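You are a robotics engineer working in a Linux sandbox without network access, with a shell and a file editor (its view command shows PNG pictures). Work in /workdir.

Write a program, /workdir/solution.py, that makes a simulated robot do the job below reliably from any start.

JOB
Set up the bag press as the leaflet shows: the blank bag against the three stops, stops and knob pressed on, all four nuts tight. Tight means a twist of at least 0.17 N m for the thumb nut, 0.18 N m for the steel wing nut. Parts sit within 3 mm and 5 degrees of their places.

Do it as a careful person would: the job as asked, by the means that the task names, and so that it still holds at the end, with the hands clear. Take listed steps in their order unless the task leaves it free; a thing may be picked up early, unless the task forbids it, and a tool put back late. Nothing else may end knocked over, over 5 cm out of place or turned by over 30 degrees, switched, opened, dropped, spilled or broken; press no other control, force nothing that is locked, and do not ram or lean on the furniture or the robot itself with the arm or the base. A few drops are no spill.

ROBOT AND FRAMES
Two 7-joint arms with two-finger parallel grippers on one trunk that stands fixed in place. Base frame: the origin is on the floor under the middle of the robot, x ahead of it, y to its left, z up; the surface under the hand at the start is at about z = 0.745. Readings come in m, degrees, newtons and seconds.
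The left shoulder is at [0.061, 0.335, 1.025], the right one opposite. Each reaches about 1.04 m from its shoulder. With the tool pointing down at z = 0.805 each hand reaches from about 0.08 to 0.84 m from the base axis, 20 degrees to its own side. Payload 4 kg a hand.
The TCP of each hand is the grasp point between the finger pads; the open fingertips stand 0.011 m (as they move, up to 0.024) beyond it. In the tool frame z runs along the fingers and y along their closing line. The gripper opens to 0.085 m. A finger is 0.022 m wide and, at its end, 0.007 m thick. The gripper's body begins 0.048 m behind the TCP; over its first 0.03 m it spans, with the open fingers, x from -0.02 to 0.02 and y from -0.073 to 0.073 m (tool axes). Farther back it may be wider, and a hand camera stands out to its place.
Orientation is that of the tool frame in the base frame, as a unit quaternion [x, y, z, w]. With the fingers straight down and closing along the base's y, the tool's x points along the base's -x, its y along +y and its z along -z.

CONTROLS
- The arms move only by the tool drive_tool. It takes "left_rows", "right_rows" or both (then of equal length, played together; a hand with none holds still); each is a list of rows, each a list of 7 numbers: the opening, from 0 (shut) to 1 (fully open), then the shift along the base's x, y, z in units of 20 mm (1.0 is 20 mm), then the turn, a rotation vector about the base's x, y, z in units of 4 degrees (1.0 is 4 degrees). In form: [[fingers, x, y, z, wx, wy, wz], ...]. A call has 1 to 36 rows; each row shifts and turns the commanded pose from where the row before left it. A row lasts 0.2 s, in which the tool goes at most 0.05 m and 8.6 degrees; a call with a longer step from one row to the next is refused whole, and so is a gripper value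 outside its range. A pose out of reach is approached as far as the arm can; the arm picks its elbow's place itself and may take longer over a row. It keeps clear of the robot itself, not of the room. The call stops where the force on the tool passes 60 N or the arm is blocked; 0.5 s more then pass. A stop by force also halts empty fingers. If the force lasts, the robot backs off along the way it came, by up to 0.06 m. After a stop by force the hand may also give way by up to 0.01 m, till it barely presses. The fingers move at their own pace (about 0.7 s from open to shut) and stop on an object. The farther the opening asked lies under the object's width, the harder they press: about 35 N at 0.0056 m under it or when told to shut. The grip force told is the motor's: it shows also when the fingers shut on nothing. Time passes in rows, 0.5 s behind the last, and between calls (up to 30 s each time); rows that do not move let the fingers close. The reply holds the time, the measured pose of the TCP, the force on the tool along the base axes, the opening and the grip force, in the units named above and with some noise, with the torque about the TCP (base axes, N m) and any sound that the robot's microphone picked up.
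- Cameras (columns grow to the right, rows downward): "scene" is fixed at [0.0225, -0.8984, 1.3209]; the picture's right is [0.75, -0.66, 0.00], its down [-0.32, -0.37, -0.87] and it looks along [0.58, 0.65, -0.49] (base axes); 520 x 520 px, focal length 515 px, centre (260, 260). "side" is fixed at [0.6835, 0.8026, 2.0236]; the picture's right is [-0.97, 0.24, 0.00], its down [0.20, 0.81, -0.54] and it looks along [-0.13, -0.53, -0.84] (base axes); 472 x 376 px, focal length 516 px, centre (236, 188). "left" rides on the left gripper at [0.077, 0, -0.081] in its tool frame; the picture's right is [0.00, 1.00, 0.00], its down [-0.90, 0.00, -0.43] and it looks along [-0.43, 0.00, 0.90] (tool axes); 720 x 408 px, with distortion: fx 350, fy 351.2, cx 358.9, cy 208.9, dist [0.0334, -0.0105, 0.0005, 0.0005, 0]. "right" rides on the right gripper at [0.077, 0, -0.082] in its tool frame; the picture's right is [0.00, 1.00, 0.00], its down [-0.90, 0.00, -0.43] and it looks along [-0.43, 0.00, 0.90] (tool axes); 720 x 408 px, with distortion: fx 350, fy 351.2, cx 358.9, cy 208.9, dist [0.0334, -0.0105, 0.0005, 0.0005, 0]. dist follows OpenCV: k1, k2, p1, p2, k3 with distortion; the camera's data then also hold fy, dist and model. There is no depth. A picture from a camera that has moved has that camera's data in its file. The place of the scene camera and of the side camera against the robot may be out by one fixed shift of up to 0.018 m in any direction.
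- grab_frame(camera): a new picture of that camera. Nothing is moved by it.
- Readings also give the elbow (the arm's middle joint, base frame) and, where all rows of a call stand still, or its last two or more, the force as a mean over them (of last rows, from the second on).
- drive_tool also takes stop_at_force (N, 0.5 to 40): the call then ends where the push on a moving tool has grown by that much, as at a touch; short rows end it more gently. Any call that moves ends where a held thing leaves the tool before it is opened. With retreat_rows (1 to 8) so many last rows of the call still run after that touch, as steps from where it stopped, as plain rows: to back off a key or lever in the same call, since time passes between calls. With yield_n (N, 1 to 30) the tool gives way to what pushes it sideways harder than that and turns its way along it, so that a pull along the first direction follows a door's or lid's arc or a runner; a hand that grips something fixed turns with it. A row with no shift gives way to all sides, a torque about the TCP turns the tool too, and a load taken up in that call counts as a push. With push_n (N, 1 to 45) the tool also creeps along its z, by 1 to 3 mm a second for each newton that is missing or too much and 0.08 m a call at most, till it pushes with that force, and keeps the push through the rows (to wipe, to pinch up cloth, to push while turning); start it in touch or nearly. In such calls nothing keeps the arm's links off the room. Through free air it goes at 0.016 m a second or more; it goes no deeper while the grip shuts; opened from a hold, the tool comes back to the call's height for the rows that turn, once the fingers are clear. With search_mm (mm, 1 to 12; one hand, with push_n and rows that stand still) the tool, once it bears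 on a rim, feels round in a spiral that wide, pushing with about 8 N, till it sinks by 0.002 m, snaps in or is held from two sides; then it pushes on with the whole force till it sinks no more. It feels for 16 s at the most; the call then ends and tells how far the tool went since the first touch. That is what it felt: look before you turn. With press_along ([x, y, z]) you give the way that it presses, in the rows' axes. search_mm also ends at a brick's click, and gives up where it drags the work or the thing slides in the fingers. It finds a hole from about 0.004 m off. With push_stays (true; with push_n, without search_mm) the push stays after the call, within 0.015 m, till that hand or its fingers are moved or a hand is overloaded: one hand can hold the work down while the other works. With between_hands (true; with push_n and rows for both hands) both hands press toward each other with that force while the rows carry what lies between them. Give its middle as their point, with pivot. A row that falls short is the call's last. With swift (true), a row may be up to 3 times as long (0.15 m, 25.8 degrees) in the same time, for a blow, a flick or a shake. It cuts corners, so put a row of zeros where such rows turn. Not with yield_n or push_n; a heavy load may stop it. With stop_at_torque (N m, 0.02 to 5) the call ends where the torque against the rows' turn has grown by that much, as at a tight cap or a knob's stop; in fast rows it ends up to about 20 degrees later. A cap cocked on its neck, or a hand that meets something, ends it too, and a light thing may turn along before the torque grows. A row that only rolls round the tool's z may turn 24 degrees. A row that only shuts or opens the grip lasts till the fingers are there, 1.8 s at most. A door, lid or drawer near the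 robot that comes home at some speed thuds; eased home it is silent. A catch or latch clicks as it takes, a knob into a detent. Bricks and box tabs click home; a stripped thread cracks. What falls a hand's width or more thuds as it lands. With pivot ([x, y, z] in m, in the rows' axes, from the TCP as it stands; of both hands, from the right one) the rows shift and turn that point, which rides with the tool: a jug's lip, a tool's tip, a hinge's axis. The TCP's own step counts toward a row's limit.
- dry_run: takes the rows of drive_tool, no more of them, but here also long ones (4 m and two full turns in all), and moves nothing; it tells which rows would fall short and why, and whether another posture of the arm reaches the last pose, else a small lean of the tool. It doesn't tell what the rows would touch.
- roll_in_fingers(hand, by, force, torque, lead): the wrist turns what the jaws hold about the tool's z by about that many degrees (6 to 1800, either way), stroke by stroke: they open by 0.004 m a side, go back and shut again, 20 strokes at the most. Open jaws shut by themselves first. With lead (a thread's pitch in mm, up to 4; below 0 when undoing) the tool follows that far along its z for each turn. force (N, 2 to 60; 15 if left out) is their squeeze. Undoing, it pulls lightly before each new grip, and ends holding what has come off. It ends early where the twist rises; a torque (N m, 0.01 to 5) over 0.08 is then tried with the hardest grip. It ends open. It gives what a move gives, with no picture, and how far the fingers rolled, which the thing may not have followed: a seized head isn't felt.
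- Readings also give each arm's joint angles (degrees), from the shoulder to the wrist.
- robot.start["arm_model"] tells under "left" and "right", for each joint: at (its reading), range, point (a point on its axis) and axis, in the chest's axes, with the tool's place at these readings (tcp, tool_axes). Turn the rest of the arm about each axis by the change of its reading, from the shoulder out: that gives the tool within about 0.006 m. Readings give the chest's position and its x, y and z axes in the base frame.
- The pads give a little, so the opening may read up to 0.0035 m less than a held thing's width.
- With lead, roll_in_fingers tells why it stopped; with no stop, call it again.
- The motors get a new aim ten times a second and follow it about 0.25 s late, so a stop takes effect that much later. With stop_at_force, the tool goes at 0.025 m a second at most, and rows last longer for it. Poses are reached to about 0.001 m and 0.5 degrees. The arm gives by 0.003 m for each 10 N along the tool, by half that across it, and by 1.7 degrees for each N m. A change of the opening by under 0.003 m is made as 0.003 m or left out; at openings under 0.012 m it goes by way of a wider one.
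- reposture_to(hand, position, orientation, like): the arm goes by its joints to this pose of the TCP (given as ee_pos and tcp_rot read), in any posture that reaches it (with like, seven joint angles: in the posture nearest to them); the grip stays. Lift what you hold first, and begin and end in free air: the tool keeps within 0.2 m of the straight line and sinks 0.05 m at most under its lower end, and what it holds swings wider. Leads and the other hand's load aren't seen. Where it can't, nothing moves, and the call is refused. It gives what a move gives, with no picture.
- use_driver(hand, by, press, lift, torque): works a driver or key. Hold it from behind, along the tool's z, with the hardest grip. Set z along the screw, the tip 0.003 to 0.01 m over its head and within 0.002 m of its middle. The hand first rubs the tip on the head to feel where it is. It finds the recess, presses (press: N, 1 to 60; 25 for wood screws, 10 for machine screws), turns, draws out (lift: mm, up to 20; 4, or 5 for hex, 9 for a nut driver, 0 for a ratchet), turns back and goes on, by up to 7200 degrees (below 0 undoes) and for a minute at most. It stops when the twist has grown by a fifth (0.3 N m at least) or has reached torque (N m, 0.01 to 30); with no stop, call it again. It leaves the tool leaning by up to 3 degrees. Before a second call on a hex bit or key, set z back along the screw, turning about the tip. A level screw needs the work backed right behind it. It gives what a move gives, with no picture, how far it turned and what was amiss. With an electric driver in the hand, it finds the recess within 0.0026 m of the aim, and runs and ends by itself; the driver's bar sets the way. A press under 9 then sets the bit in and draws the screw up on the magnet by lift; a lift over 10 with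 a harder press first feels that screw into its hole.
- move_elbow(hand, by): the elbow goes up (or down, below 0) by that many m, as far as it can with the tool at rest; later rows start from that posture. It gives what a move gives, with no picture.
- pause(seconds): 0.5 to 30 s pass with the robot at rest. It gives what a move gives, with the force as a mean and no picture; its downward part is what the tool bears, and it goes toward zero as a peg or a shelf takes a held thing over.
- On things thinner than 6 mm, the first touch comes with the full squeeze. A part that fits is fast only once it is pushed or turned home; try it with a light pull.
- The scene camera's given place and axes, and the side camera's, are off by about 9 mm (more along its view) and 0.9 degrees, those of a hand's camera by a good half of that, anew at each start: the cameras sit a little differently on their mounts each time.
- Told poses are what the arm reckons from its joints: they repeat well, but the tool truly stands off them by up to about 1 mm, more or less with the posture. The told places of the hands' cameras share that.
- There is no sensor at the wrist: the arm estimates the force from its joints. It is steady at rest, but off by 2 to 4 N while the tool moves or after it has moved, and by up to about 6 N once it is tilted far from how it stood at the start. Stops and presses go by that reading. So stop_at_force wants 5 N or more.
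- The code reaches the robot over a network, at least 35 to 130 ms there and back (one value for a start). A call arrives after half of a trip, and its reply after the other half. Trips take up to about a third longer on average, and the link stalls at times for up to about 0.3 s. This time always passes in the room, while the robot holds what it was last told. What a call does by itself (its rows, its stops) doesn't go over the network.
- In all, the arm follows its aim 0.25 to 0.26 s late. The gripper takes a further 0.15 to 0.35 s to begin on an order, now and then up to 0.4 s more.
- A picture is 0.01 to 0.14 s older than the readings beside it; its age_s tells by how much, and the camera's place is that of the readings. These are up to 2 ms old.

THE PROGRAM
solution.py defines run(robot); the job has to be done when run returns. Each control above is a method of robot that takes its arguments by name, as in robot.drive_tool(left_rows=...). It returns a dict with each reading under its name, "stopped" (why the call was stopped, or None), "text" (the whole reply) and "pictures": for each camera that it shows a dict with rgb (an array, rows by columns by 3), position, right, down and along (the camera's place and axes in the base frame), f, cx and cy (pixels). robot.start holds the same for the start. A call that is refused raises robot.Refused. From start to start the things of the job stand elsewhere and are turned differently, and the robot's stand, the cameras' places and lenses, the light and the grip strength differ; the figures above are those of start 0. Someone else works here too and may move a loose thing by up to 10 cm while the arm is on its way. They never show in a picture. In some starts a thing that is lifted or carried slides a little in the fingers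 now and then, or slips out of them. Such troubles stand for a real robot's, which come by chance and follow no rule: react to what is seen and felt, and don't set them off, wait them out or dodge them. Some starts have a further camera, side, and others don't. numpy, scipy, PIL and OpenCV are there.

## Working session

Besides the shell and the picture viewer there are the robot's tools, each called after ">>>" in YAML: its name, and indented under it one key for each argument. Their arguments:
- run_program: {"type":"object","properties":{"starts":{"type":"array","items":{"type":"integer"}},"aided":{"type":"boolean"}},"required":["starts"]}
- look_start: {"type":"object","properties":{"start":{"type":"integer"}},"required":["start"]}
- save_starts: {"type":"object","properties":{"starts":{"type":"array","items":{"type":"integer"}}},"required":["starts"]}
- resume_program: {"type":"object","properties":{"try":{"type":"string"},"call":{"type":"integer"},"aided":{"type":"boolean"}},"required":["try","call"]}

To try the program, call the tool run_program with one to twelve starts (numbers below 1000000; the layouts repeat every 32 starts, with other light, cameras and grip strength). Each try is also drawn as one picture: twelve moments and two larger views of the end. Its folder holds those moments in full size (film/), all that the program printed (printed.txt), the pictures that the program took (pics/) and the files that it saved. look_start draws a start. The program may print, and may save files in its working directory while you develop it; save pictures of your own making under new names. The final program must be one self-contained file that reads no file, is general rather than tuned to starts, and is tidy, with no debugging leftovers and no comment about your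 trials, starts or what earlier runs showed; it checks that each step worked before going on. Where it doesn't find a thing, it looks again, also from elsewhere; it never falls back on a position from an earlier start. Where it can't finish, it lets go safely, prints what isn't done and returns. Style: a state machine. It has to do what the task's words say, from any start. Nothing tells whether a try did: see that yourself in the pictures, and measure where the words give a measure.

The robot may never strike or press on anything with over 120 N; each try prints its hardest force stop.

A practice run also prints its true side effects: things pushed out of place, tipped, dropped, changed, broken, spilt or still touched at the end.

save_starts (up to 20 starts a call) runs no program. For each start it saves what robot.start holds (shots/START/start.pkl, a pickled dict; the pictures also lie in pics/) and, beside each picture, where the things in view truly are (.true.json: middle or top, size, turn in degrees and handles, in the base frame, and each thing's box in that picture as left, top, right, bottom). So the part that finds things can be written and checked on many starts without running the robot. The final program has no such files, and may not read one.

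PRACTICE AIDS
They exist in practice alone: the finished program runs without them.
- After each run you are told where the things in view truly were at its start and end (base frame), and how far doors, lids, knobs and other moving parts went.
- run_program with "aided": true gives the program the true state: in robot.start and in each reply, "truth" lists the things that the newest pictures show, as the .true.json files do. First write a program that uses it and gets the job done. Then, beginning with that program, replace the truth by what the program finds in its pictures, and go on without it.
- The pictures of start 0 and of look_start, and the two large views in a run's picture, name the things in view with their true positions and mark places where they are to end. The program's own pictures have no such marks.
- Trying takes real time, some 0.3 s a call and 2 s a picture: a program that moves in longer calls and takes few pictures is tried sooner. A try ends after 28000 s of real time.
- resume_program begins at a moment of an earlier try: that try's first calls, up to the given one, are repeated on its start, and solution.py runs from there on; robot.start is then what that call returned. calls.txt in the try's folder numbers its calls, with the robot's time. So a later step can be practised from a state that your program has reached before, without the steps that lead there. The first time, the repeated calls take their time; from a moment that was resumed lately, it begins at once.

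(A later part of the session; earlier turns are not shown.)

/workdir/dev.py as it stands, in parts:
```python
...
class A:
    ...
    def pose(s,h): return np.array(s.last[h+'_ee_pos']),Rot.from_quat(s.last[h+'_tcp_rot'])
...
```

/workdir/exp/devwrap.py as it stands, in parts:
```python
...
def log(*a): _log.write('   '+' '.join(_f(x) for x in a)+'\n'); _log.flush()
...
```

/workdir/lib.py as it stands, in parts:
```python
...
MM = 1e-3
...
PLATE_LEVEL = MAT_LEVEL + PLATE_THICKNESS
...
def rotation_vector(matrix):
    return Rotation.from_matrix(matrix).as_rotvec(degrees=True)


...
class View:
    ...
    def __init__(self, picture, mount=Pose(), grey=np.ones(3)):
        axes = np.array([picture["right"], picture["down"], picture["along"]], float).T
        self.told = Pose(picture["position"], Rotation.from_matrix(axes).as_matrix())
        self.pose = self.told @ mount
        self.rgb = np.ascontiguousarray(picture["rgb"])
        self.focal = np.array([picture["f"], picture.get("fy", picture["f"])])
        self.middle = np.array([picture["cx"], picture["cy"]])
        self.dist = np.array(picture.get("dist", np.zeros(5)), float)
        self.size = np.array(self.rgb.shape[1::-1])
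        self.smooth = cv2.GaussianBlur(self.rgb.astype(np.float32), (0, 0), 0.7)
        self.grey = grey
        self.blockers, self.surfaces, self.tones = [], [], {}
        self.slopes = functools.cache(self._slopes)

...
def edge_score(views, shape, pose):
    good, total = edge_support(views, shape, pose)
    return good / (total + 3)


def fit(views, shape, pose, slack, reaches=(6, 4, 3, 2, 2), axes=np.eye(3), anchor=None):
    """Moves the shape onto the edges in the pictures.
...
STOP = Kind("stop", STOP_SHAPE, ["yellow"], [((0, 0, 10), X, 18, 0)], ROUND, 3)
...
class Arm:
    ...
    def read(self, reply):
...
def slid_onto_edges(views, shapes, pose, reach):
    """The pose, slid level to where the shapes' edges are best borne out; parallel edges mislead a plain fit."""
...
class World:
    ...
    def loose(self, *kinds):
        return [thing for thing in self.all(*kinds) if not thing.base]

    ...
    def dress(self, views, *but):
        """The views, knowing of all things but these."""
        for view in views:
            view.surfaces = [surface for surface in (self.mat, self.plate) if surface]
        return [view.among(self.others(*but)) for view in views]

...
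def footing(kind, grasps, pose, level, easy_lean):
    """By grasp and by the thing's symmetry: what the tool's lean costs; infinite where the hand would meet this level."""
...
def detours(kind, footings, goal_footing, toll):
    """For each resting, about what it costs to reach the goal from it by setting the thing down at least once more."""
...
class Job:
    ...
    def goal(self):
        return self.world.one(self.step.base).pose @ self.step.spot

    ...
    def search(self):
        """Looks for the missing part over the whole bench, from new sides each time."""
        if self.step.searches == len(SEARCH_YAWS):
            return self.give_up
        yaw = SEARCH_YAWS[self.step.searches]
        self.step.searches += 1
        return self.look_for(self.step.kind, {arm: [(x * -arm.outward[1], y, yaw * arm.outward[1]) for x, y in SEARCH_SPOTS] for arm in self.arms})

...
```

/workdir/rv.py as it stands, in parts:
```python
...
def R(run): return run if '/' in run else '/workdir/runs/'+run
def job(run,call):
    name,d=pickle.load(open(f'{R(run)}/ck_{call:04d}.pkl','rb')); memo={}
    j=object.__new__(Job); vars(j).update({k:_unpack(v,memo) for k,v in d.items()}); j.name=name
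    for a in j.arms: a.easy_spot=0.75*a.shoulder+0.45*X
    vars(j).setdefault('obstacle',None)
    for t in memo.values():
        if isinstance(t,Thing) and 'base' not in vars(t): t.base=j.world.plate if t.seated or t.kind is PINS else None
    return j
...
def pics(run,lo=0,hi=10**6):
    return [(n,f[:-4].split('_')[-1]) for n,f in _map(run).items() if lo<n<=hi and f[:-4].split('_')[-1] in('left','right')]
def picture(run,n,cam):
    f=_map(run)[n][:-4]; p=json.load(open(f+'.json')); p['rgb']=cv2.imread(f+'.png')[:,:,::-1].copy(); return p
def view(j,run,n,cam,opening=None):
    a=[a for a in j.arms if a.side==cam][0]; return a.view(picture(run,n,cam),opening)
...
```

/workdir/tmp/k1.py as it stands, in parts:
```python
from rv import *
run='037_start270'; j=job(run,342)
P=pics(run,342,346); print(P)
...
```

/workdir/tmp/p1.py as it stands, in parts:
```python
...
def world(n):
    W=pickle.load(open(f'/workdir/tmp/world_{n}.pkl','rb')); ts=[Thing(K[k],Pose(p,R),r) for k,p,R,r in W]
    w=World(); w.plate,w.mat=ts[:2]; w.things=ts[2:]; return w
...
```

```bash
cd /workdir && grep -B1 "in place" runs/037_start270/log.txt | grep -v "^--" | paste - - | cut -c1-170; cat > tmp/k2.py <<'E'
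from rv import *
run='037_start270'; j=job(run,342)
P=pics(run,342,346); print(P)
V=j.world.dress([view(j,run,*p,0.085) for p in P],j.thing)
for p in P: q=picture(run,*p); print({k:v for k,v in q.items() if k in('age_s','position','along')})
sh=j.thing.shape
for sl in [(2,2,2,1.5,1.5,5),(4,4,6,1.5,1.5,5)]:
  for views in (V,V[:1],V[1:]):
    s=slid_onto_edges(views,[sh],j.goal,4*MM)
    p=fit(views,sh,s,sl,(6,4,3,2,2)); print(sl,len(views),(s.p-j.goal.p)*1000,(p(sh.centre)-j.goal(sh.centre))*1000,rotation_vector(p.R@j.goal.R.T),[round(edge_score([v],sh,p),2) for v in V])
E
./py tmp/k2.py
```

```text
check stop #64 t154 v5 left	   in place [-0.467 0.365 -0.991] [0.157 -0.487 2.7] 0.772 0.948
check stop #89 t192 v10 left	   in place [-0.187 0.386 -1.534] [-0.078 -0.383 1.597] 0.792 0.954
check stop #114 t232 v15 right	   in place [0.332 -0.371 -0.57] [-0.213 0.295 0.224] 0.833 0.958
check rest #135 t260 v20 right	   in place [0.028 -0.011 -0.556] [-0.159 0.534 0.09] 0.761 0.723
check rest #156 t290 v25 right	   in place [-0.403 -0.07 -0.584] [0.612 0.004 -0.38] 0.829 0.877
check hinge block #235 t436 v38 left	   in place [-0.585 0.032 -1.225] [0.298 -0.584 -0.127] 0.782 0.981
check hinge block #257 t471 v43 right	   in place [0.189 -0.043 -1.953] [-0.062 0.018 -0.301] 0.761 0.97
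check hinge bar #281 t518 v48 left	   in place [0.18 0.452 0.042] [0.031 0.078 -0.05] 0.806 0.764
check keeper #303 t570 v53 left	   in place [0.028 -0.567 1.405] [-2.2 -0.936 -0.328] 0.702 0.35
check keeper #342 t637 v60 right	   in place [-1.119 -0.274 -2.2] [-0.1 -0.051 1.064] 0.448 0.187
[(344, 'right'), (346, 'right')]
{'position': [0.793, -0.0487, 0.9757], 'along': [-0.2657, 0.0005, -0.964], 'age_s': 0.129}
{'position': [0.7933, -0.0992, 0.9749], 'along': [-0.2662, 0.0015, -0.9639], 'age_s': 0.109}
(2, 2, 2, 1.5, 1.5, 5) 2 [-0.57  0.    0.  ] [-1.12 -0.27 -2.19] [-0.1  -0.05  1.06] [np.float64(0.57), np.float64(0.35)]
(2, 2, 2, 1.5, 1.5, 5) 1 [-0.57  0.    0.  ] [-0.31 -0.17  0.99] [ 0.13 -0.13  0.24] [np.float64(0.73), np.float64(0.3)]
(2, 2, 2, 1.5, 1.5, 5) 1 [-1.14 -2.29  0.  ] [-1.   -1.99 -0.26] [ 0.6  -0.23 -0.56] [np.float64(0.17), np.float64(0.8)]
(4, 4, 6, 1.5, 1.5, 5) 2 [-0.57  0.    0.  ] [-1.24 -0.62 -3.2 ] [-0.25  1.11 -0.7 ] [np.float64(0.49), np.float64(0.5)]
(4, 4, 6, 1.5, 1.5, 5) 1 [-0.57  0.    0.  ] [-0.28 -0.18  1.25] [ 0.14 -0.33  0.2 ] [np.float64(0.72), np.float64(0.3)]
(4, 4, 6, 1.5, 1.5, 5) 1 [-1.14 -2.29  0.  ] [-1.01 -1.98 -0.3 ] [ 0.62 -0.19 -0.55] [np.float64(0.18), np.float64(0.8)]
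```

```bash
cd /workdir && sed -n 340,348p runs/037_start270/calls.txt | cut -c1-400; ls runs/037_start270 | grep -v "^ck_\|^v[0-9]"; sed -n 1,94p src/a_geom.py
```

```text
340 634.3 s drive_tool
341 635.5 s drive_tool
342 636.7 s drive_tool
343 638.2 s drive_tool
344 638.3 s grab_frame
345 639.3 s drive_tool
346 639.4 s grab_frame
347 644.5 s drive_tool
348 644.6 s grab_frame
calls.txt
film
film.png
log.txt
pics
printed.txt
solution.py
"""Sets up the bag press as its leaflet shows.

The program is a state machine.  Every state does one thing, checks the outcome
in the hand cameras' pictures or by touch, and names the state that follows.
Lengths are in metres and angles in degrees, unless a name says otherwise.
"""
import copy
import dataclasses
import functools
import itertools

import cv2
import numpy as np
from scipy import fft, sparse
from scipy.sparse.csgraph import connected_components
from scipy.sparse.linalg import spsolve
from scipy.spatial import ConvexHull
from scipy.spatial.distance import cdist
from scipy.spatial.transform import Rotation

MM = 1e-3
X, Y, Z = np.eye(3)
MAT_THICKNESS, PLATE_THICKNESS = 9 * MM, 18 * MM
BENCH_LEVEL = 0.745
MAT_LEVEL = BENCH_LEVEL + MAT_THICKNESS
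PLATE_LEVEL = MAT_LEVEL + PLATE_THICKNESS


# ---------------------------------------------------------------- poses

def unit(v):
    return v / np.maximum(np.linalg.norm(v, axis=-1, keepdims=True), 1e-12)


def turn(axis, degrees):
    return Rotation.from_rotvec(np.radians(degrees) * np.asarray(axis, float)).as_matrix()


def rotation_vector(matrix):
    return Rotation.from_matrix(matrix).as_rotvec(degrees=True)


def wrap(degrees, period=360.0):
    return (degrees + period / 2) % period - period / 2


def heading(v):
    return float(np.degrees(np.arctan2(v[1], v[0])))


def angle_between(a, b):
    return float(np.degrees(np.arccos(np.clip(unit(a) @ unit(b), -1, 1))))


def ramp(value, low, high):
    return np.clip((value - low) / (high - low), 0, 1)


class Pose:
    """A rigid motion; `a @ b` chains two of them and `a(points)` maps points."""

    def __init__(self, p=(0, 0, 0), R=np.eye(3)):
        self.p, self.R = np.array(p, float), np.array(R, float)

    def __matmul__(self, other):
        return Pose(self(other.p), self.R @ other.R)

    def __call__(self, points):
        return np.asarray(points, float) @ self.R.T + self.p

    @property
    def inv(self):
        return Pose(-self.p @ self.R, self.R.T)

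    @property
    def yaw(self):
        return heading(self.R[:, 0])

    @property
    def tilt(self):
        return angle_between(self.R[:, 2], Z)

    def shifted(self, by):
        return Pose(self.p + by, self.R)

    def raised(self, by):
        return self.shifted(by * Z)

    def turned(self, R, about):
        return Pose(about + R @ (self.p - about), R @ self.R)


def placed(x=0.0, y=0.0, z=0.0, yaw=0.0):
    return Pose((x, y, z), turn(Z, yaw))
```

```bash
cd /workdir && cat tmp/q4.py | head -30; cat > tmp/p5.py <<'E'
from q4 import *
j=job('037_start260',208); w=j.world
thing=[t for t in w.loose(STOP)][0]; kind=STOP
print(thing.pose.p,thing.pose.tilt,[r.R[2] for r in kind.restings])
sf=footing(kind,kind.takes,thing.pose,thing.pose(thing.shape.corners)[:,2].min(),30)
foot=[footing(kind,kind.holds,r,0,30) for r in kind.restings]
gf=footing(kind,kind.holds,j.goal,PLATE_LEVEL,15)
G=kind.holds
ang=np.degrees(np.arctan2(G.R[:,1,2],-G.R[:,2,2]))
side=G.R[:,0,1]
for name,f in [('start',sf)]+list(zip(range(3),foot))+[('goal',gf)]:
    ok=np.isfinite(f.min(1))&(side>0)
    print(name,sorted(set(np.round(ang[ok]).astype(int).tolist())))
for a in foot: print([(G.cost+a.min(1)+b.min(1)).min().round(1) for b in foot+[gf]])
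print(detours(kind,foot,gf,3))
E
./py tmp/p5.py
```

```text
from rv import *
import time,lib
lib.log=lambda *a:None
def lt(t):
    if not t: print(None); return
    a,b=t.start@t.take,t.goal@t.hold
    print(t.arm.side,'final' if t.final else 'ROUGH' if t.rough else 'STAGE',round(t.cost,1),'w',round(t.width/MM,1),'pick',a.p*1000,*yaw_and_lean(a.R),'put',b.p*1000,*yaw_and_lean(b.R),'tilt',t.goal.tilt)
if __name__=='__main__':
  run='029_start132'
  j=job(run,38); V=j.world.dress([view(j,run,*p,0.085) for p in pics(run,4,38)],*j.world.things); t=time.time()
  print(j.world.plate_near(V,j.world.plate.pose).pose.p*1000,time.time()-t)
  j=job(run,82); V=[view(j,run,*p,0.085) for p in pics(run,82,86)]; t=time.time(); j.world.track_plate(V); print(j.world.plate.pose.p*1000,time.time()-t)
  j=job('029_start151',105); o=j.world.nearest_obstacle(j.thing); print(o.kind.name); arms={a:0 for a in j.arms}
  lt(plan_rough_transfer(j.world,arms,o)); j.world.forget(o); t=time.time(); lt(j.next_transfer(arms)); print(time.time()-t)
  for n in j.world.all(WING_NUT): t=time.time(); print(n.pose.R[2]); lt(plan_righting(j.world,arms,n)); print(time.time()-t)
  for run,c in (('029_start128',38),('029_start129',38),('029_start132',38),('029_start133',38),('029_start149',38)):
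    j=job(run,cks(run)[0]); arms={a:0 for a in j.arms}
    for n in j.world.all(WING_NUT):
        if abs(n.pose.R[2,1])>.6: print(run,n.pose.R[2],n.place); lt(plan_righting(j.world,arms,n) or plan_rough_transfer(j.world,arms,n))
[ 0.32 -0.44  0.76] 89.75170393916429 [array([0., 0., 1.]), array([1., 0., 0.]), array([-0.,  0., -1.])]
start [-135, -130, -125, -120, -115, -110, -105, -100, -95, -90, -85, -80, -75, -70, -65, -60, -55, -50, -45, -40, 45, 50, 55, 60, 65, 70, 75, 80, 85, 90, 95, 100, 105, 110, 115, 120, 125, 130, 135, 140]
0 [-45, -40, -35, -30, -25, -20, -15, -10, -5, 0, 5, 10, 15, 20, 25, 30, 35, 40, 45, 50, 55, 60]
1 [-135, -130, -125, -120, -115, -110, -105, -100, -95, -90, -85, -80, -75, -70, -65, -60, -55, -50, -45, -40, 45, 50, 55, 60, 65, 70, 75, 80, 85, 90, 95, 100, 105, 110, 115, 120, 125, 130, 135, 140]
2 [-175, -170, -165, -160, -155, -150, -145, -140, -135, 135, 140, 145, 150, 155, 160, 165, 170, 175, 180]
goal [-35, -30, -25, -20, -15, -10, -5, 0, 5, 10, 15, 20, 25, 30, 35]
[np.float64(0.0), np.float64(5.7), np.float64(inf), np.float64(0.0)]
[np.float64(5.7), np.float64(0.2), np.float64(5.7), np.float64(inf)]
[np.float64(inf), np.float64(5.7), np.float64(0.2), np.float64(inf)]
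[ 4.03  9.71 19.41]
```

```bash
cd /workdir && cat tmp/sl.py; python3 - <<'E'
import glob,re,collections
tot=collections.Counter(); slips=[]
for f in sorted(glob.glob('/workdir/runs/0[2-3]*_start*/log.txt')):
    L=open(f).read().split('\n'); st=None; n=0; s=[]; carries=0
    if any('resumed' in l for l in L[:3]): continue
    for l in L:
        m=re.match(r'(\w+) (.*?) ?#(\d+)',l)
        if m:
            st=m.groups()
            if st[0]=='carry': carries+=1; tot[st[1]]+=1
        if 'left the tool' in l and 'STOPPED' in l and st[0] in('grasp','carry','seat','set_down','recover','lay_bag'): s.append(f"{st[0]}/{st[1]}/c{carries}/{re.search(r'row (.[0-9]*)',l)[1]}")
    if carries>5: print(f.split('/')[-2],carries,s)
print(tot)
E
```

```text
import glob,re,collections
tot=collections.Counter(); sl=collections.Counter(); ns=0; n=0
for f in sorted(glob.glob('/workdir/runs/*/log.txt')):
    L=open(f).read().split('\n')
    if any('resumed' in l for l in L[:2]): continue
    seq=[]
    for i,l in enumerate(L):
        m=re.match(r'grasp (.*?) #',l)
        if m: seq.append([m[1],0,0])
        if seq and l.startswith('carry'): seq[-1][2]=1
        if seq and ('left the tool' in l): seq[-1][1]=1; seq[-1][2]=1
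    seq=[s for s in seq if s[2]]
    if len(seq)>=8: n+=1; ns+=any(s[1] for s in seq)
    if any(s[1] for s in seq):
        print(f.split('/')[-2],len(seq),[(i,s[0]) for i,s in enumerate(seq) if s[1]])
        for s in seq: tot[s[0]]+=1; sl[s[0]]+=s[1]
print(n,ns,{k:(sl[k],tot[k]) for k in tot})
027_start100 15 []
027_start106 6 []
027_start108 13 []
027_start113 15 ['carry/stop/c9/10']
027_start96 7 []
029_start128 27 []
029_start129 21 []
029_start132 10 []
029_start133 8 ['grasp/hinge block/c3/4', 'grasp/jaw/c8/4']
029_start149 10 []
030_start128 12 []
030_start129 13 []
030_start130 10 ['grasp/hinge bar/c5/4', 'carry/jaw/c9/13', 'carry/jaw/c10/9']
030_start133 15 ['carry/hinge block/c3/6', 'grasp/wing nut/c10/4']
030_start142 16 []
030_start149 13 []
030_start151 13 ['carry/hinge block/c4/26']
031_start132 7 []
032_start160 29 []
032_start162 24 []
032_start163 19 ['grasp/hinge bar/c7/4', 'carry/thumb nut/c12/18', 'grasp/screen/c16/4', 'grasp/wing nut/c19/1', 'grasp/wing nut/c19/1', 'grasp/wing nut/c19/1']
032_start171 22 []
032_start175 9 []
035_start230 21 []
035_start231 24 ['grasp/jaw/c17/4']
035_start232 23 []
035_start233 24 ['grasp/wing nut/c20/4']
035_start237 22 []
035_start240 31 ['carry/stop/c1/11', 'seat/hinge block/c10/2', 'carry/hinge bar/c12/6']
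035_start242 28 ['carry/jaw/c15/7', 'carry/jaw/c19/14']
037_start257 21 []
037_start260 16 []
037_start261 23 []
037_start266 16 ['grasp/bag/c15/4']
037_start268 23 []
037_start270 14 ['carry/hinge block/c6/15', 'carry/hinge block/c7/15']
037_start273 24 []
Counter({'stop': 130, 'wing nut': 97, 'hinge block': 89, 'rest': 81, 'jaw': 75, 'keeper': 45, 'hinge bar': 39, 'screen': 38, 'thumb nut': 36, 'bag': 22, 'squeegee': 16, 'knob': 13})
```

```bash
cd /workdir && sed -n 38,64p runs/037_start257/log.txt | cut -c1-170; echo; sed -n 45,68p runs/037_start273/log.txt | cut -c1-170; echo; sed -n 100,125p runs/037_start266/log.txt | cut -c1-170; echo; sed -n 152,176p runs/037_start266/log.txt | cut -c1-170
```

```text
   transfer right final 0.237 w 18.0 pick [0.411 -0.281 0.783] 86.0 [-0 -0 0] put [0.548 0.105 0.801] 0.028 [0 -0 0]
grasp stop #51 t128 v2 right
   pregrasp [-1.276 2.2 -0] [-0 -0 -0.006] (56.1 78.8) 0.686
   gripped 0.018 0.018 [0.162 0.656 -0.744]
carry stop #57 t139 v3 right
   held ([-0.652 0 -0] [0 -0.001 0]) ([-1.593 -0.003 0.991] [-0 5.9 0]) (0.583 0.627)
   base [0.315 0.765 0] 0.99
seat stop #59 t144 v5 right
   seat [-0.445 -0.802 1.199] [-0 0.115 -0.257] [0 -0.1 -0.3] stopped in row 11 (right hand): the force on the t
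fasten stop #64 t151 v5 right
press stop #64 t151 v5 right
   HEARD heard: snap
   pressed [0.347 -0.102 -0.329] [-1.4 -1.5 3.3] True
check stop #67 t157 v5 right
   in place [-0.79 -0.018 -3.1] [0.274 -0.657 -0.29] 0.724 0.942
   TROUBLE it does not sit at its place
recover stop #71 t160 v6 right
choose stop #71 t160 v6 right
track_plate stop #71 t160 v6 right
   plate [-0.223 -1.318 0] -0.107 (1.053)
choose stop #75 t165 v6 right
inspect stop #75 t165 v6 right
   in place [-0.149 -0.068 -1.007] [0.228 0.019 -1.25] 0.689 0.92
fasten stop #80 t174 v7 left
press stop #80 t174 v7 left
   pressed [0.267 -0.149 0.271] [-1.3 1.2 4.0] False
check stop #83 t180 v7 left

plan stop #60 t147 v2 right
   transfer right final 0.669 w 18.0 pick [0.443 -0.26 0.783] 82.8 [5.0 -0.624 0] put [0.596 0.155 0.801] 44.9 [3.5 -3.5 0]
grasp stop #60 t147 v2 right
   pregrasp [-0.836 0.133 -0] [-0 0 -0.015] (63.3 78.8) 0.774
   gripped 0.018 0.018 [-0.128 -0.559 -0.084]
carry stop #66 t155 v3 right
   held ([0.106 0.001 0] [-0 -0.002 -0]) ([0.228 0.002 -0.162] [-0 -0.553 -0]) (0.709 0.712)
   base [-1.081 -0.615 0] 0.995
seat stop #68 t160 v5 right
   seat [0.893 -0.245 0.809] [0.194 -0.376 0.053] [0.9 -0.4 0.7] stopped in row 11 (right hand): the force on the t
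fasten stop #73 t168 v5 right
press stop #73 t168 v5 right
   pressed [0.576 -0.329 1.269] [-1.7 -1.9 4.2] False
   TROUBLE it is not home
recover stop #76 t174 v5 right
choose stop #76 t174 v5 right
inspect stop #76 t174 v5 right
   in place [1.85 0.621 -0.804] [0.145 -0.12 -0.411] 0.787 0.938
fasten stop #81 t185 v6 left
press stop #81 t185 v6 left
   HEARD heard: snap
   pressed [-0.539 -0.646 -0.329] [-2.3 4.0 3.9] True
check stop #84 t192 v6 left
   in place [1.485 0.364 -2.5] [0.178 -0.417 -0.863] 0.781 0.937

   move_elbow 0.023
   held ([0.218 -0.021 0] [-0 -0.014 -0.001]) ([0.012 -0.015 0.175] [0.001 -1.16 -0.004]) (0.792 0.848)
   base [-0.3 -0.765 0] 0.994
seat rest #128 t245 v20 right
   seat [0.45 -0.635 4.8] [0.148 -0 0.112] [-1.6 -1.9 2.0] stopped in row 11 (right hand): the force on the t
   TEXT (the right tool went since the first touch: [-0.0007, -0.001, -0.0001])
   seat [0.35 -1.135 4.7] [0.635 0 -0.374] [1.4 -1.4 1.4] 
   TEXT (the right tool went since the first touch: [0.0003, 0.0011, -0.0002])
   seat [0.35 -1.235 6.6] [0.472 0.162 -0.374] [3.4 4.8 -3.8] 
   TEXT (the right tool went since the first touch: [0.0002, 0.0012, -0.0003])
   seat [0.75 -0.935 4.2] [-0.419 0.729 -1.67] [1.3 1.3 2.4] 
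   TEXT (the right tool went since the first touch: [0.0002, 0.0009, -0.0003])
   seat [0.95 -0.935 4.1] [-0.338 1.134 -2.3] [3.1 2.2 -1] 
   TROUBLE it does not go down
recover rest #139 t323 v20 right
set_down rest #140 t324 v20 right
   MISS [-0.087 -1.564 4.3] [0.428 0.255 -0.268] [-2.7 -2.5 7.0] 
   set down [-0.087 -1.564 3.8] None
choose rest #144 t332 v20 right
inspect rest #144 t332 v20 right
   inspect rest ([-0.17 0.003 0.099] [0.56 -0.277 0.754] -14.1 0 1.161)
plan rest #148 t337 v21 right
   transfer right final 0.015 w 32.0 pick [0.56 -0.277 0.782] 75.9 [-0 0 0] put [0.441 0.104 0.8] 0.05 [0 -0 0]
grasp rest #148 t337 v21 right
   pregrasp [-0.532 0.647 -0.001] [0 -0 -0.126] (166.5 212.1) 0.774
   gripped 0.032 0.032 [0.055 -0.039 0.295]

   inspect hinge block ([0.219 0.436 -0.133] [0.627 -0.301 0.754] -135.0 0 1.358)
plan hinge block #190 t393 v31 right
   transfer right final 2.3 w 24.0 pick [0.628 -0.302 0.784] -45.0 [-10.6 -10.6 0] put [0.668 0.139 0.802] 0.05 [0.013 -15.0 0]
grasp hinge block #190 t393 v31 right
   pregrasp [-0.008 0.451 0] [-0 -0.001 -0.12] (213.3 239.3) 0.88
   gripped 0.024 0.024 [0.268 -0.125 -0.332]
carry hinge block #196 t401 v32 right
   held ([0.997 -0.018 0.001] [-0 -0.003 -0.001]) ([0.231 -0.02 1.461] [-0 3.8 -0.001]) (0.464 0.773)
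   base [0.45 0.915 0] 0.982
seat hinge block #198 t407 v34 right
   go failed False None [0.051 0.001 -0.006]
   reposture_to None
   go failed False None [0.247 0.474 -0.262]
   reposture_to None
   go failed False None [0.248 0.475 -0.262]
   reposture_to None
   TROUBLE the arm found no way
recover hinge block #204 t416 v34 right
set_down hinge block #205 t418 v34 right
   set down [0.879 0.082 0.391] None
choose hinge block #209 t426 v34 right
inspect hinge block #209 t426 v34 right
   inspect hinge block ([-0.219 0.343 0.232] [0.777 -0.304 0.754] 23.5 0 1.327)
plan hinge block #213 t434 v35 right
   transfer right STAGE 0.697 w 24.0 pick [0.774 -0.296 0.785] -66.5 [-9.2 -4.0 0] put [0.499 0.011 0.803] 60.0 [8.7 -5.0 0]
```

```bash
cd /workdir && python3 - <<'E'
import glob,re,collections
for f in sorted(glob.glob('/workdir/runs/03[0-7]*_start*/log.txt')):
    L=open(f).read().split('\n'); st=None; s=[]; cur=''
    if any('resumed' in l for l in L[:3]): continue
    for l in L:
        m=re.match(r'(\w+) (.*?) ?#(\d+)',l)
        if m:
            st=m.groups()
            if st[0]=='grasp' and st[1] in('stop','knob'): cur+=' |'+st[1][0]
        if st and st[1] in('stop','knob'):
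            if 'HEARD' in l and 'snap' in l: cur+=' SNAP-'+st[0]
            m=re.match(r'   pressed \[\S+ \S+ (\S+)\]',l)
            if m: cur+=' p'+m[1]
    print(f.split('/')[-2],cur)
E
grep -h HEARD runs/03*/log.txt | sort | uniq -c
```

```text
030_start128 
030_start129  |k SNAP-press p-0.029
030_start130 
030_start132 
030_start133  |k SNAP-press p0.371
030_start142 
030_start149 
030_start151 
031_start132  |s SNAP-press p0.071 |s SNAP-press p0.171 |s |s |s |s SNAP-press p0.171
031_start142  |s SNAP-press p0.171 |s SNAP-press p0.271 |s SNAP-press p0.071
031_start161  |s SNAP-press p-0.729 |s SNAP-press p-0.529 |s SNAP-press p-0.329
031_start180  |s SNAP-press p0.371 |s SNAP-press p0.171 |s SNAP-press p-0.029
032_start160  |s SNAP-press p0.671 |s SNAP-press p0.471 |s SNAP-press p0.571 |k SNAP-press p0.272
032_start162  |s |s SNAP-press p0.271 |s SNAP-press p0.371 |s SNAP-press p0.071 |k SNAP-press p0.17
032_start163  |s SNAP-press p0.671 |s SNAP-press p0.571 |s SNAP-press p0.571
032_start164 
032_start165 
032_start167 
032_start171  |s SNAP-press p0.969 |s SNAP-press p0.271 |s SNAP-press p0.171
032_start174 
032_start175  |s |s |s SNAP-press p0.769 |s SNAP-press p0.171 |s SNAP-press p-0.129
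032_start181 
032_start183 
032_start191 
034_start195 
034_start196 
034_start197 
034_start203 
034_start207 
034_start215 
035_start230  |s SNAP-press p-0.029 |s SNAP-press p-0.029 |s SNAP-press p-0.029 |k SNAP-seat p0.07
035_start231  |s SNAP-press p0.271 |s SNAP-press p-0.029 |s SNAP-press p0.071 |k SNAP-seat p-0.031
035_start232  |s SNAP-press p0.171 |s SNAP-press p-0.029 |s SNAP-press p0.171
035_start233  |s SNAP-press p-0.029 |s SNAP-press p-0.229 |s SNAP-press p0.171 |k SNAP-press p0.069
035_start237  |s SNAP-press p0.071 |s SNAP-press p0.171 |s SNAP-press p-0.029 |k SNAP-press p0.27
035_start240  |s |s SNAP-press p0.271 |s SNAP-press p1.169 |s |s SNAP-press p0.371 |k SNAP-press p0.271
035_start242  |s SNAP-press p-0.429 |s SNAP-press p-0.429 p-0.029 |s SNAP-press p-0.329
037_start257  |s SNAP-press p-0.329 p0.271 |s SNAP-press p-0.429 |s SNAP-press p-0.329 |k SNAP-seat p-0.431
037_start260  |s SNAP-seat p0.471 |s SNAP-press p0.371 |s |s |s |s |s |s |s |s |s |s |s |s |s |s
037_start261  |s SNAP-press p1.671 |s SNAP-press p1.471 |s SNAP-press p0.871 |k SNAP-press p1.17
037_start266  |s SNAP-press p0.771 |s SNAP-press p0.771 |s SNAP-press p0.271
037_start268  |s SNAP-press p-1.129 |s SNAP-press p-1.029 |s SNAP-seat p-0.729 |k SNAP-press p-0.93
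037_start270  |s SNAP-press p0.071 |s SNAP-press p0.271 |s SNAP-press p-0.229
037_start273  |s p1.269 SNAP-press p-0.329 |s SNAP-press p-0.229 |s SNAP-press p-0.529 |k SNAP-press p-0.53
     81    HEARD heard: snap
      1    HEARD heard: thud
```

```bash
cd /workdir && python3 - <<'E'
import glob,re,collections
import numpy as np
for f in sorted(glob.glob('/workdir/runs/03[257]*_start*/log.txt')):
    L=open(f).read().split('\n'); st=None; P=collections.defaultdict(list); V=collections.defaultdict(list); S=collections.defaultdict(list)
    if any('resumed' in l for l in L[:3]): continue
    for i,l in enumerate(L):
        m=re.match(r'(\w+) (.*?) ?#(\d+) t\d+ v\d+ ?(\w*)',l)
        if m: st=m.groups()
        m=re.match(r'   pressed \[\S+ \S+ (\S+)\]',l)
        if m: P[st[3][0]].append(float(m[1]))
        m=re.match(r'   in place \[\S+ \S+ (\S+)\]',l)
        if m and st[0]=='check' and st[1] in('rest','hinge block','keeper','jaw','stop'): V[st[3][0]].append(float(m[1]))
    if P: print(f.split('/')[-2],{k:np.round(v,1).tolist() for k,v in P.items()},{k:(len(v),round(float(np.median(v)),1)) for k,v in V.items()})
E
cat src/d_calib.py | sed -n 60,125p
```

```text
032_start160 {'r': [0.7, 0.5, 0.6, 0.3]} {'r': (9, -0.8), 'l': (2, -0.6)}
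032_start162 {'r': [0.3, 0.4, 0.1, 0.2]} {'r': (11, -0.6)}
032_start163 {'r': [0.7, 0.6, 0.6]} {'r': (10, 0.3), 'l': (1, -0.6)}
032_start171 {'r': [1.0, 0.3, 0.2]} {'r': (11, -0.2)}
032_start175 {'r': [0.8, 0.2, -0.1]} {'r': (6, -0.9), 'l': (1, -1.0)}
035_start230 {'r': [-0.0, -0.0, -0.0, 0.1]} {'r': (9, -0.5), 'l': (2, -2.1)}
035_start231 {'r': [0.3, -0.0, 0.1, -0.0]} {'r': (9, -0.8), 'l': (2, -0.1)}
035_start232 {'r': [0.2, -0.0, 0.2]} {'r': (9, -1.3)}
035_start233 {'r': [-0.0, 0.2, 0.1], 'l': [-0.2]} {'r': (10, -0.4), 'l': (1, -0.3)}
035_start237 {'r': [0.1, 0.2, -0.0, 0.3]} {'r': (11, -1.2)}
035_start240 {'l': [0.3, 0.4], 'r': [1.2, 0.3]} {'l': (5, -1.0), 'r': (6, -0.4)}
035_start242 {'r': [-0.4, -0.4, -0.3], 'l': [-0.0]} {'r': (10, -0.9), 'l': (1, -0.8)}
037_start257 {'r': [-0.3, -0.4, -0.3, -0.4], 'l': [0.3]} {'r': (11, -1.4), 'l': (1, -1.9)}
037_start260 {'l': [0.5, 0.4]} {'l': (2, -1.0)}
037_start261 {'r': [1.7, 1.5, 0.9, 1.2]} {'r': (11, -0.2)}
037_start266 {'r': [0.8, 0.8, 0.3]} {'r': (7, -1.1), 'l': (2, -1.2)}
037_start268 {'r': [-1.1, -1.0, -0.7, -0.9]} {'r': (11, -1.3)}
037_start270 {'l': [0.1, 0.3], 'r': [-0.2]} {'l': (4, -1.1), 'r': (5, -0.6)}
037_start273 {'r': [1.3, -0.5, -0.5], 'l': [-0.3, -0.2]} {'l': (6, -2.2), 'r': (5, -2.4)}
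        found.append((chart.points(np.reshape([keys[i].pt for i in keep], (-1, 2))), looks[keep] if keep else np.zeros((0, 128))))
    links = []
    starts = np.cumsum([0] + [len(places) for places, _ in found])
    for (i, (places, looks)), (j, (others, other_looks)) in itertools.combinations(enumerate(found), 2):
        if min(len(places), len(others)) > 1:
            unlike = cdist(looks, other_looks) + 1e4 * (cdist(places, others) > 0.02)
            best, second = np.partition(unlike, 1, axis=1)[:, :2].T
            links += [(starts[i] + a, starts[j] + unlike[a].argmin()) for a in np.flatnonzero((best < 170) & (best < 0.7 * second))]
    links = np.reshape(links, (-1, 2)).astype(int)
    graph = sparse.coo_matrix((np.ones(len(links)), links.T), shape=(starts[-1],) * 2)
    spot = connected_components(graph, directed=False)[1]
    picture = np.repeat(np.arange(len(views)), np.diff(starts))
    count = np.bincount(spot)
    distinct = np.bincount(np.unique(np.c_[spot, picture], axis=0)[:, 0])
    keep = ((count > 1) & (count == distinct))[spot]
    places = np.vstack([places for places, _ in found])
    return picture[keep], np.unique(spot[keep], return_inverse=True)[1], places[keep]


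def adjust_mount(views, mount, pivot):
    """Bundle adjustment: turns the mount about the pivot (camera's frame) till the pictures agree on level surfaces."""
    picture, spot, places = feature_tracks(views, MAT_LEVEL)
    if len(spot) < 30:
        return mount
    seen = np.vstack([v.normalised(v.project(places[picture == i])) for i, v in enumerate(views) if (picture == i).any()])
    origins = np.array([(v.told @ mount).p for v in views])[picture]
    rotations = np.array([(v.told @ mount).R for v in views])[picture]
    spots = np.stack([np.bincount(spot, places[:, k]) for k in range(3)], 1) / np.bincount(spot)[:, None]
    first_spot = 3 + 6 * len(views)
    columns = np.c_[np.tile(np.arange(3), (len(spot), 1)), 3 + 6 * picture[:, None] + np.arange(6),
                    first_spot + 3 * spot[:, None] + np.arange(3)]
    heights = first_spot + 2 + 3 * np.arange(len(spots))
    spread = np.r_[[0.007] * 3, np.tile([0.4 * MM] * 3 + [0.0006] * 3, len(views)), np.full(spots.size, 0.02)]

    def misses(u):
        local = np.einsum("nij,ni->nj", rotations, spots[spot] + u[:, 9:] - origins - u[:, 3:6])
        local = Rotation.from_rotvec(-u[:, :3]).apply(Rotation.from_rotvec(-u[:, 6:9]).apply(local) - pivot) + pivot
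        return ((local[:, :2] / local[:, 2:] - seen) * views[0].focal).ravel()

    x = np.zeros(len(spread))
    for scale in (10, 6, 4, 2, 1, 0.7, 0.5, 0.5, 0.5):
        miss = misses(x[columns])
        slopes = np.stack([(misses(x[columns] + 1e-6 * e) - miss) / 1e-6 for e in np.eye(12)], 1)
        J = sparse.csr_matrix((slopes.ravel(), (np.repeat(np.arange(len(miss)), 12), np.repeat(columns, 2, 0).ravel())),
                              (len(miss), len(x)))
        error = np.linalg.norm(miss.reshape(-1, 2), axis=1)
        weight = np.repeat(1 / (1 + (error / scale) ** 2) ** 2, 2) / 0.3 ** 2
        stiffness, strayed = spread ** -2.0, x.copy()
        if scale <= 2:
            above = (spots[:, 2] + x[heights])[:, None] - (BENCH_LEVEL, MAT_LEVEL, PLATE_LEVEL)
            strayed[heights] = above[np.arange(len(above)), np.abs(above).argmin(1)]
            stiffness[heights] += (MM * (1 + (strayed[heights] / (2.5 * MM * scale)) ** 2)) ** -2
        x -= spsolve((J.T @ sparse.diags(weight) @ J + sparse.diags(stiffness)).tocsc(), J.T @ (weight * miss) + stiffness * strayed)
    return mount @ Pose().turned(Rotation.from_rotvec(x[:3]).as_matrix(), pivot)


def calibrate(arm, pictures):
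    """Finds where the camera truly sits on the hand; tells whether the pads were made out."""
    for shifts in ((-10, -5, 0, 5, 10), (-3, 0, 3), (-6, -1.5, 1.5, 6)):
        arm.mount, score = mount_by_pads(arm, pictures, shifts)
        if score > 0.7:
            break
    pivot = (arm.told_camera @ arm.mount).inv(np.zeros(3))
    arm.mount = adjust_mount([arm.view(p) for p in pictures], arm.mount, pivot)
    arm.mount, score = mount_by_pads(arm, pictures, [0])
    return score > 0.4
```

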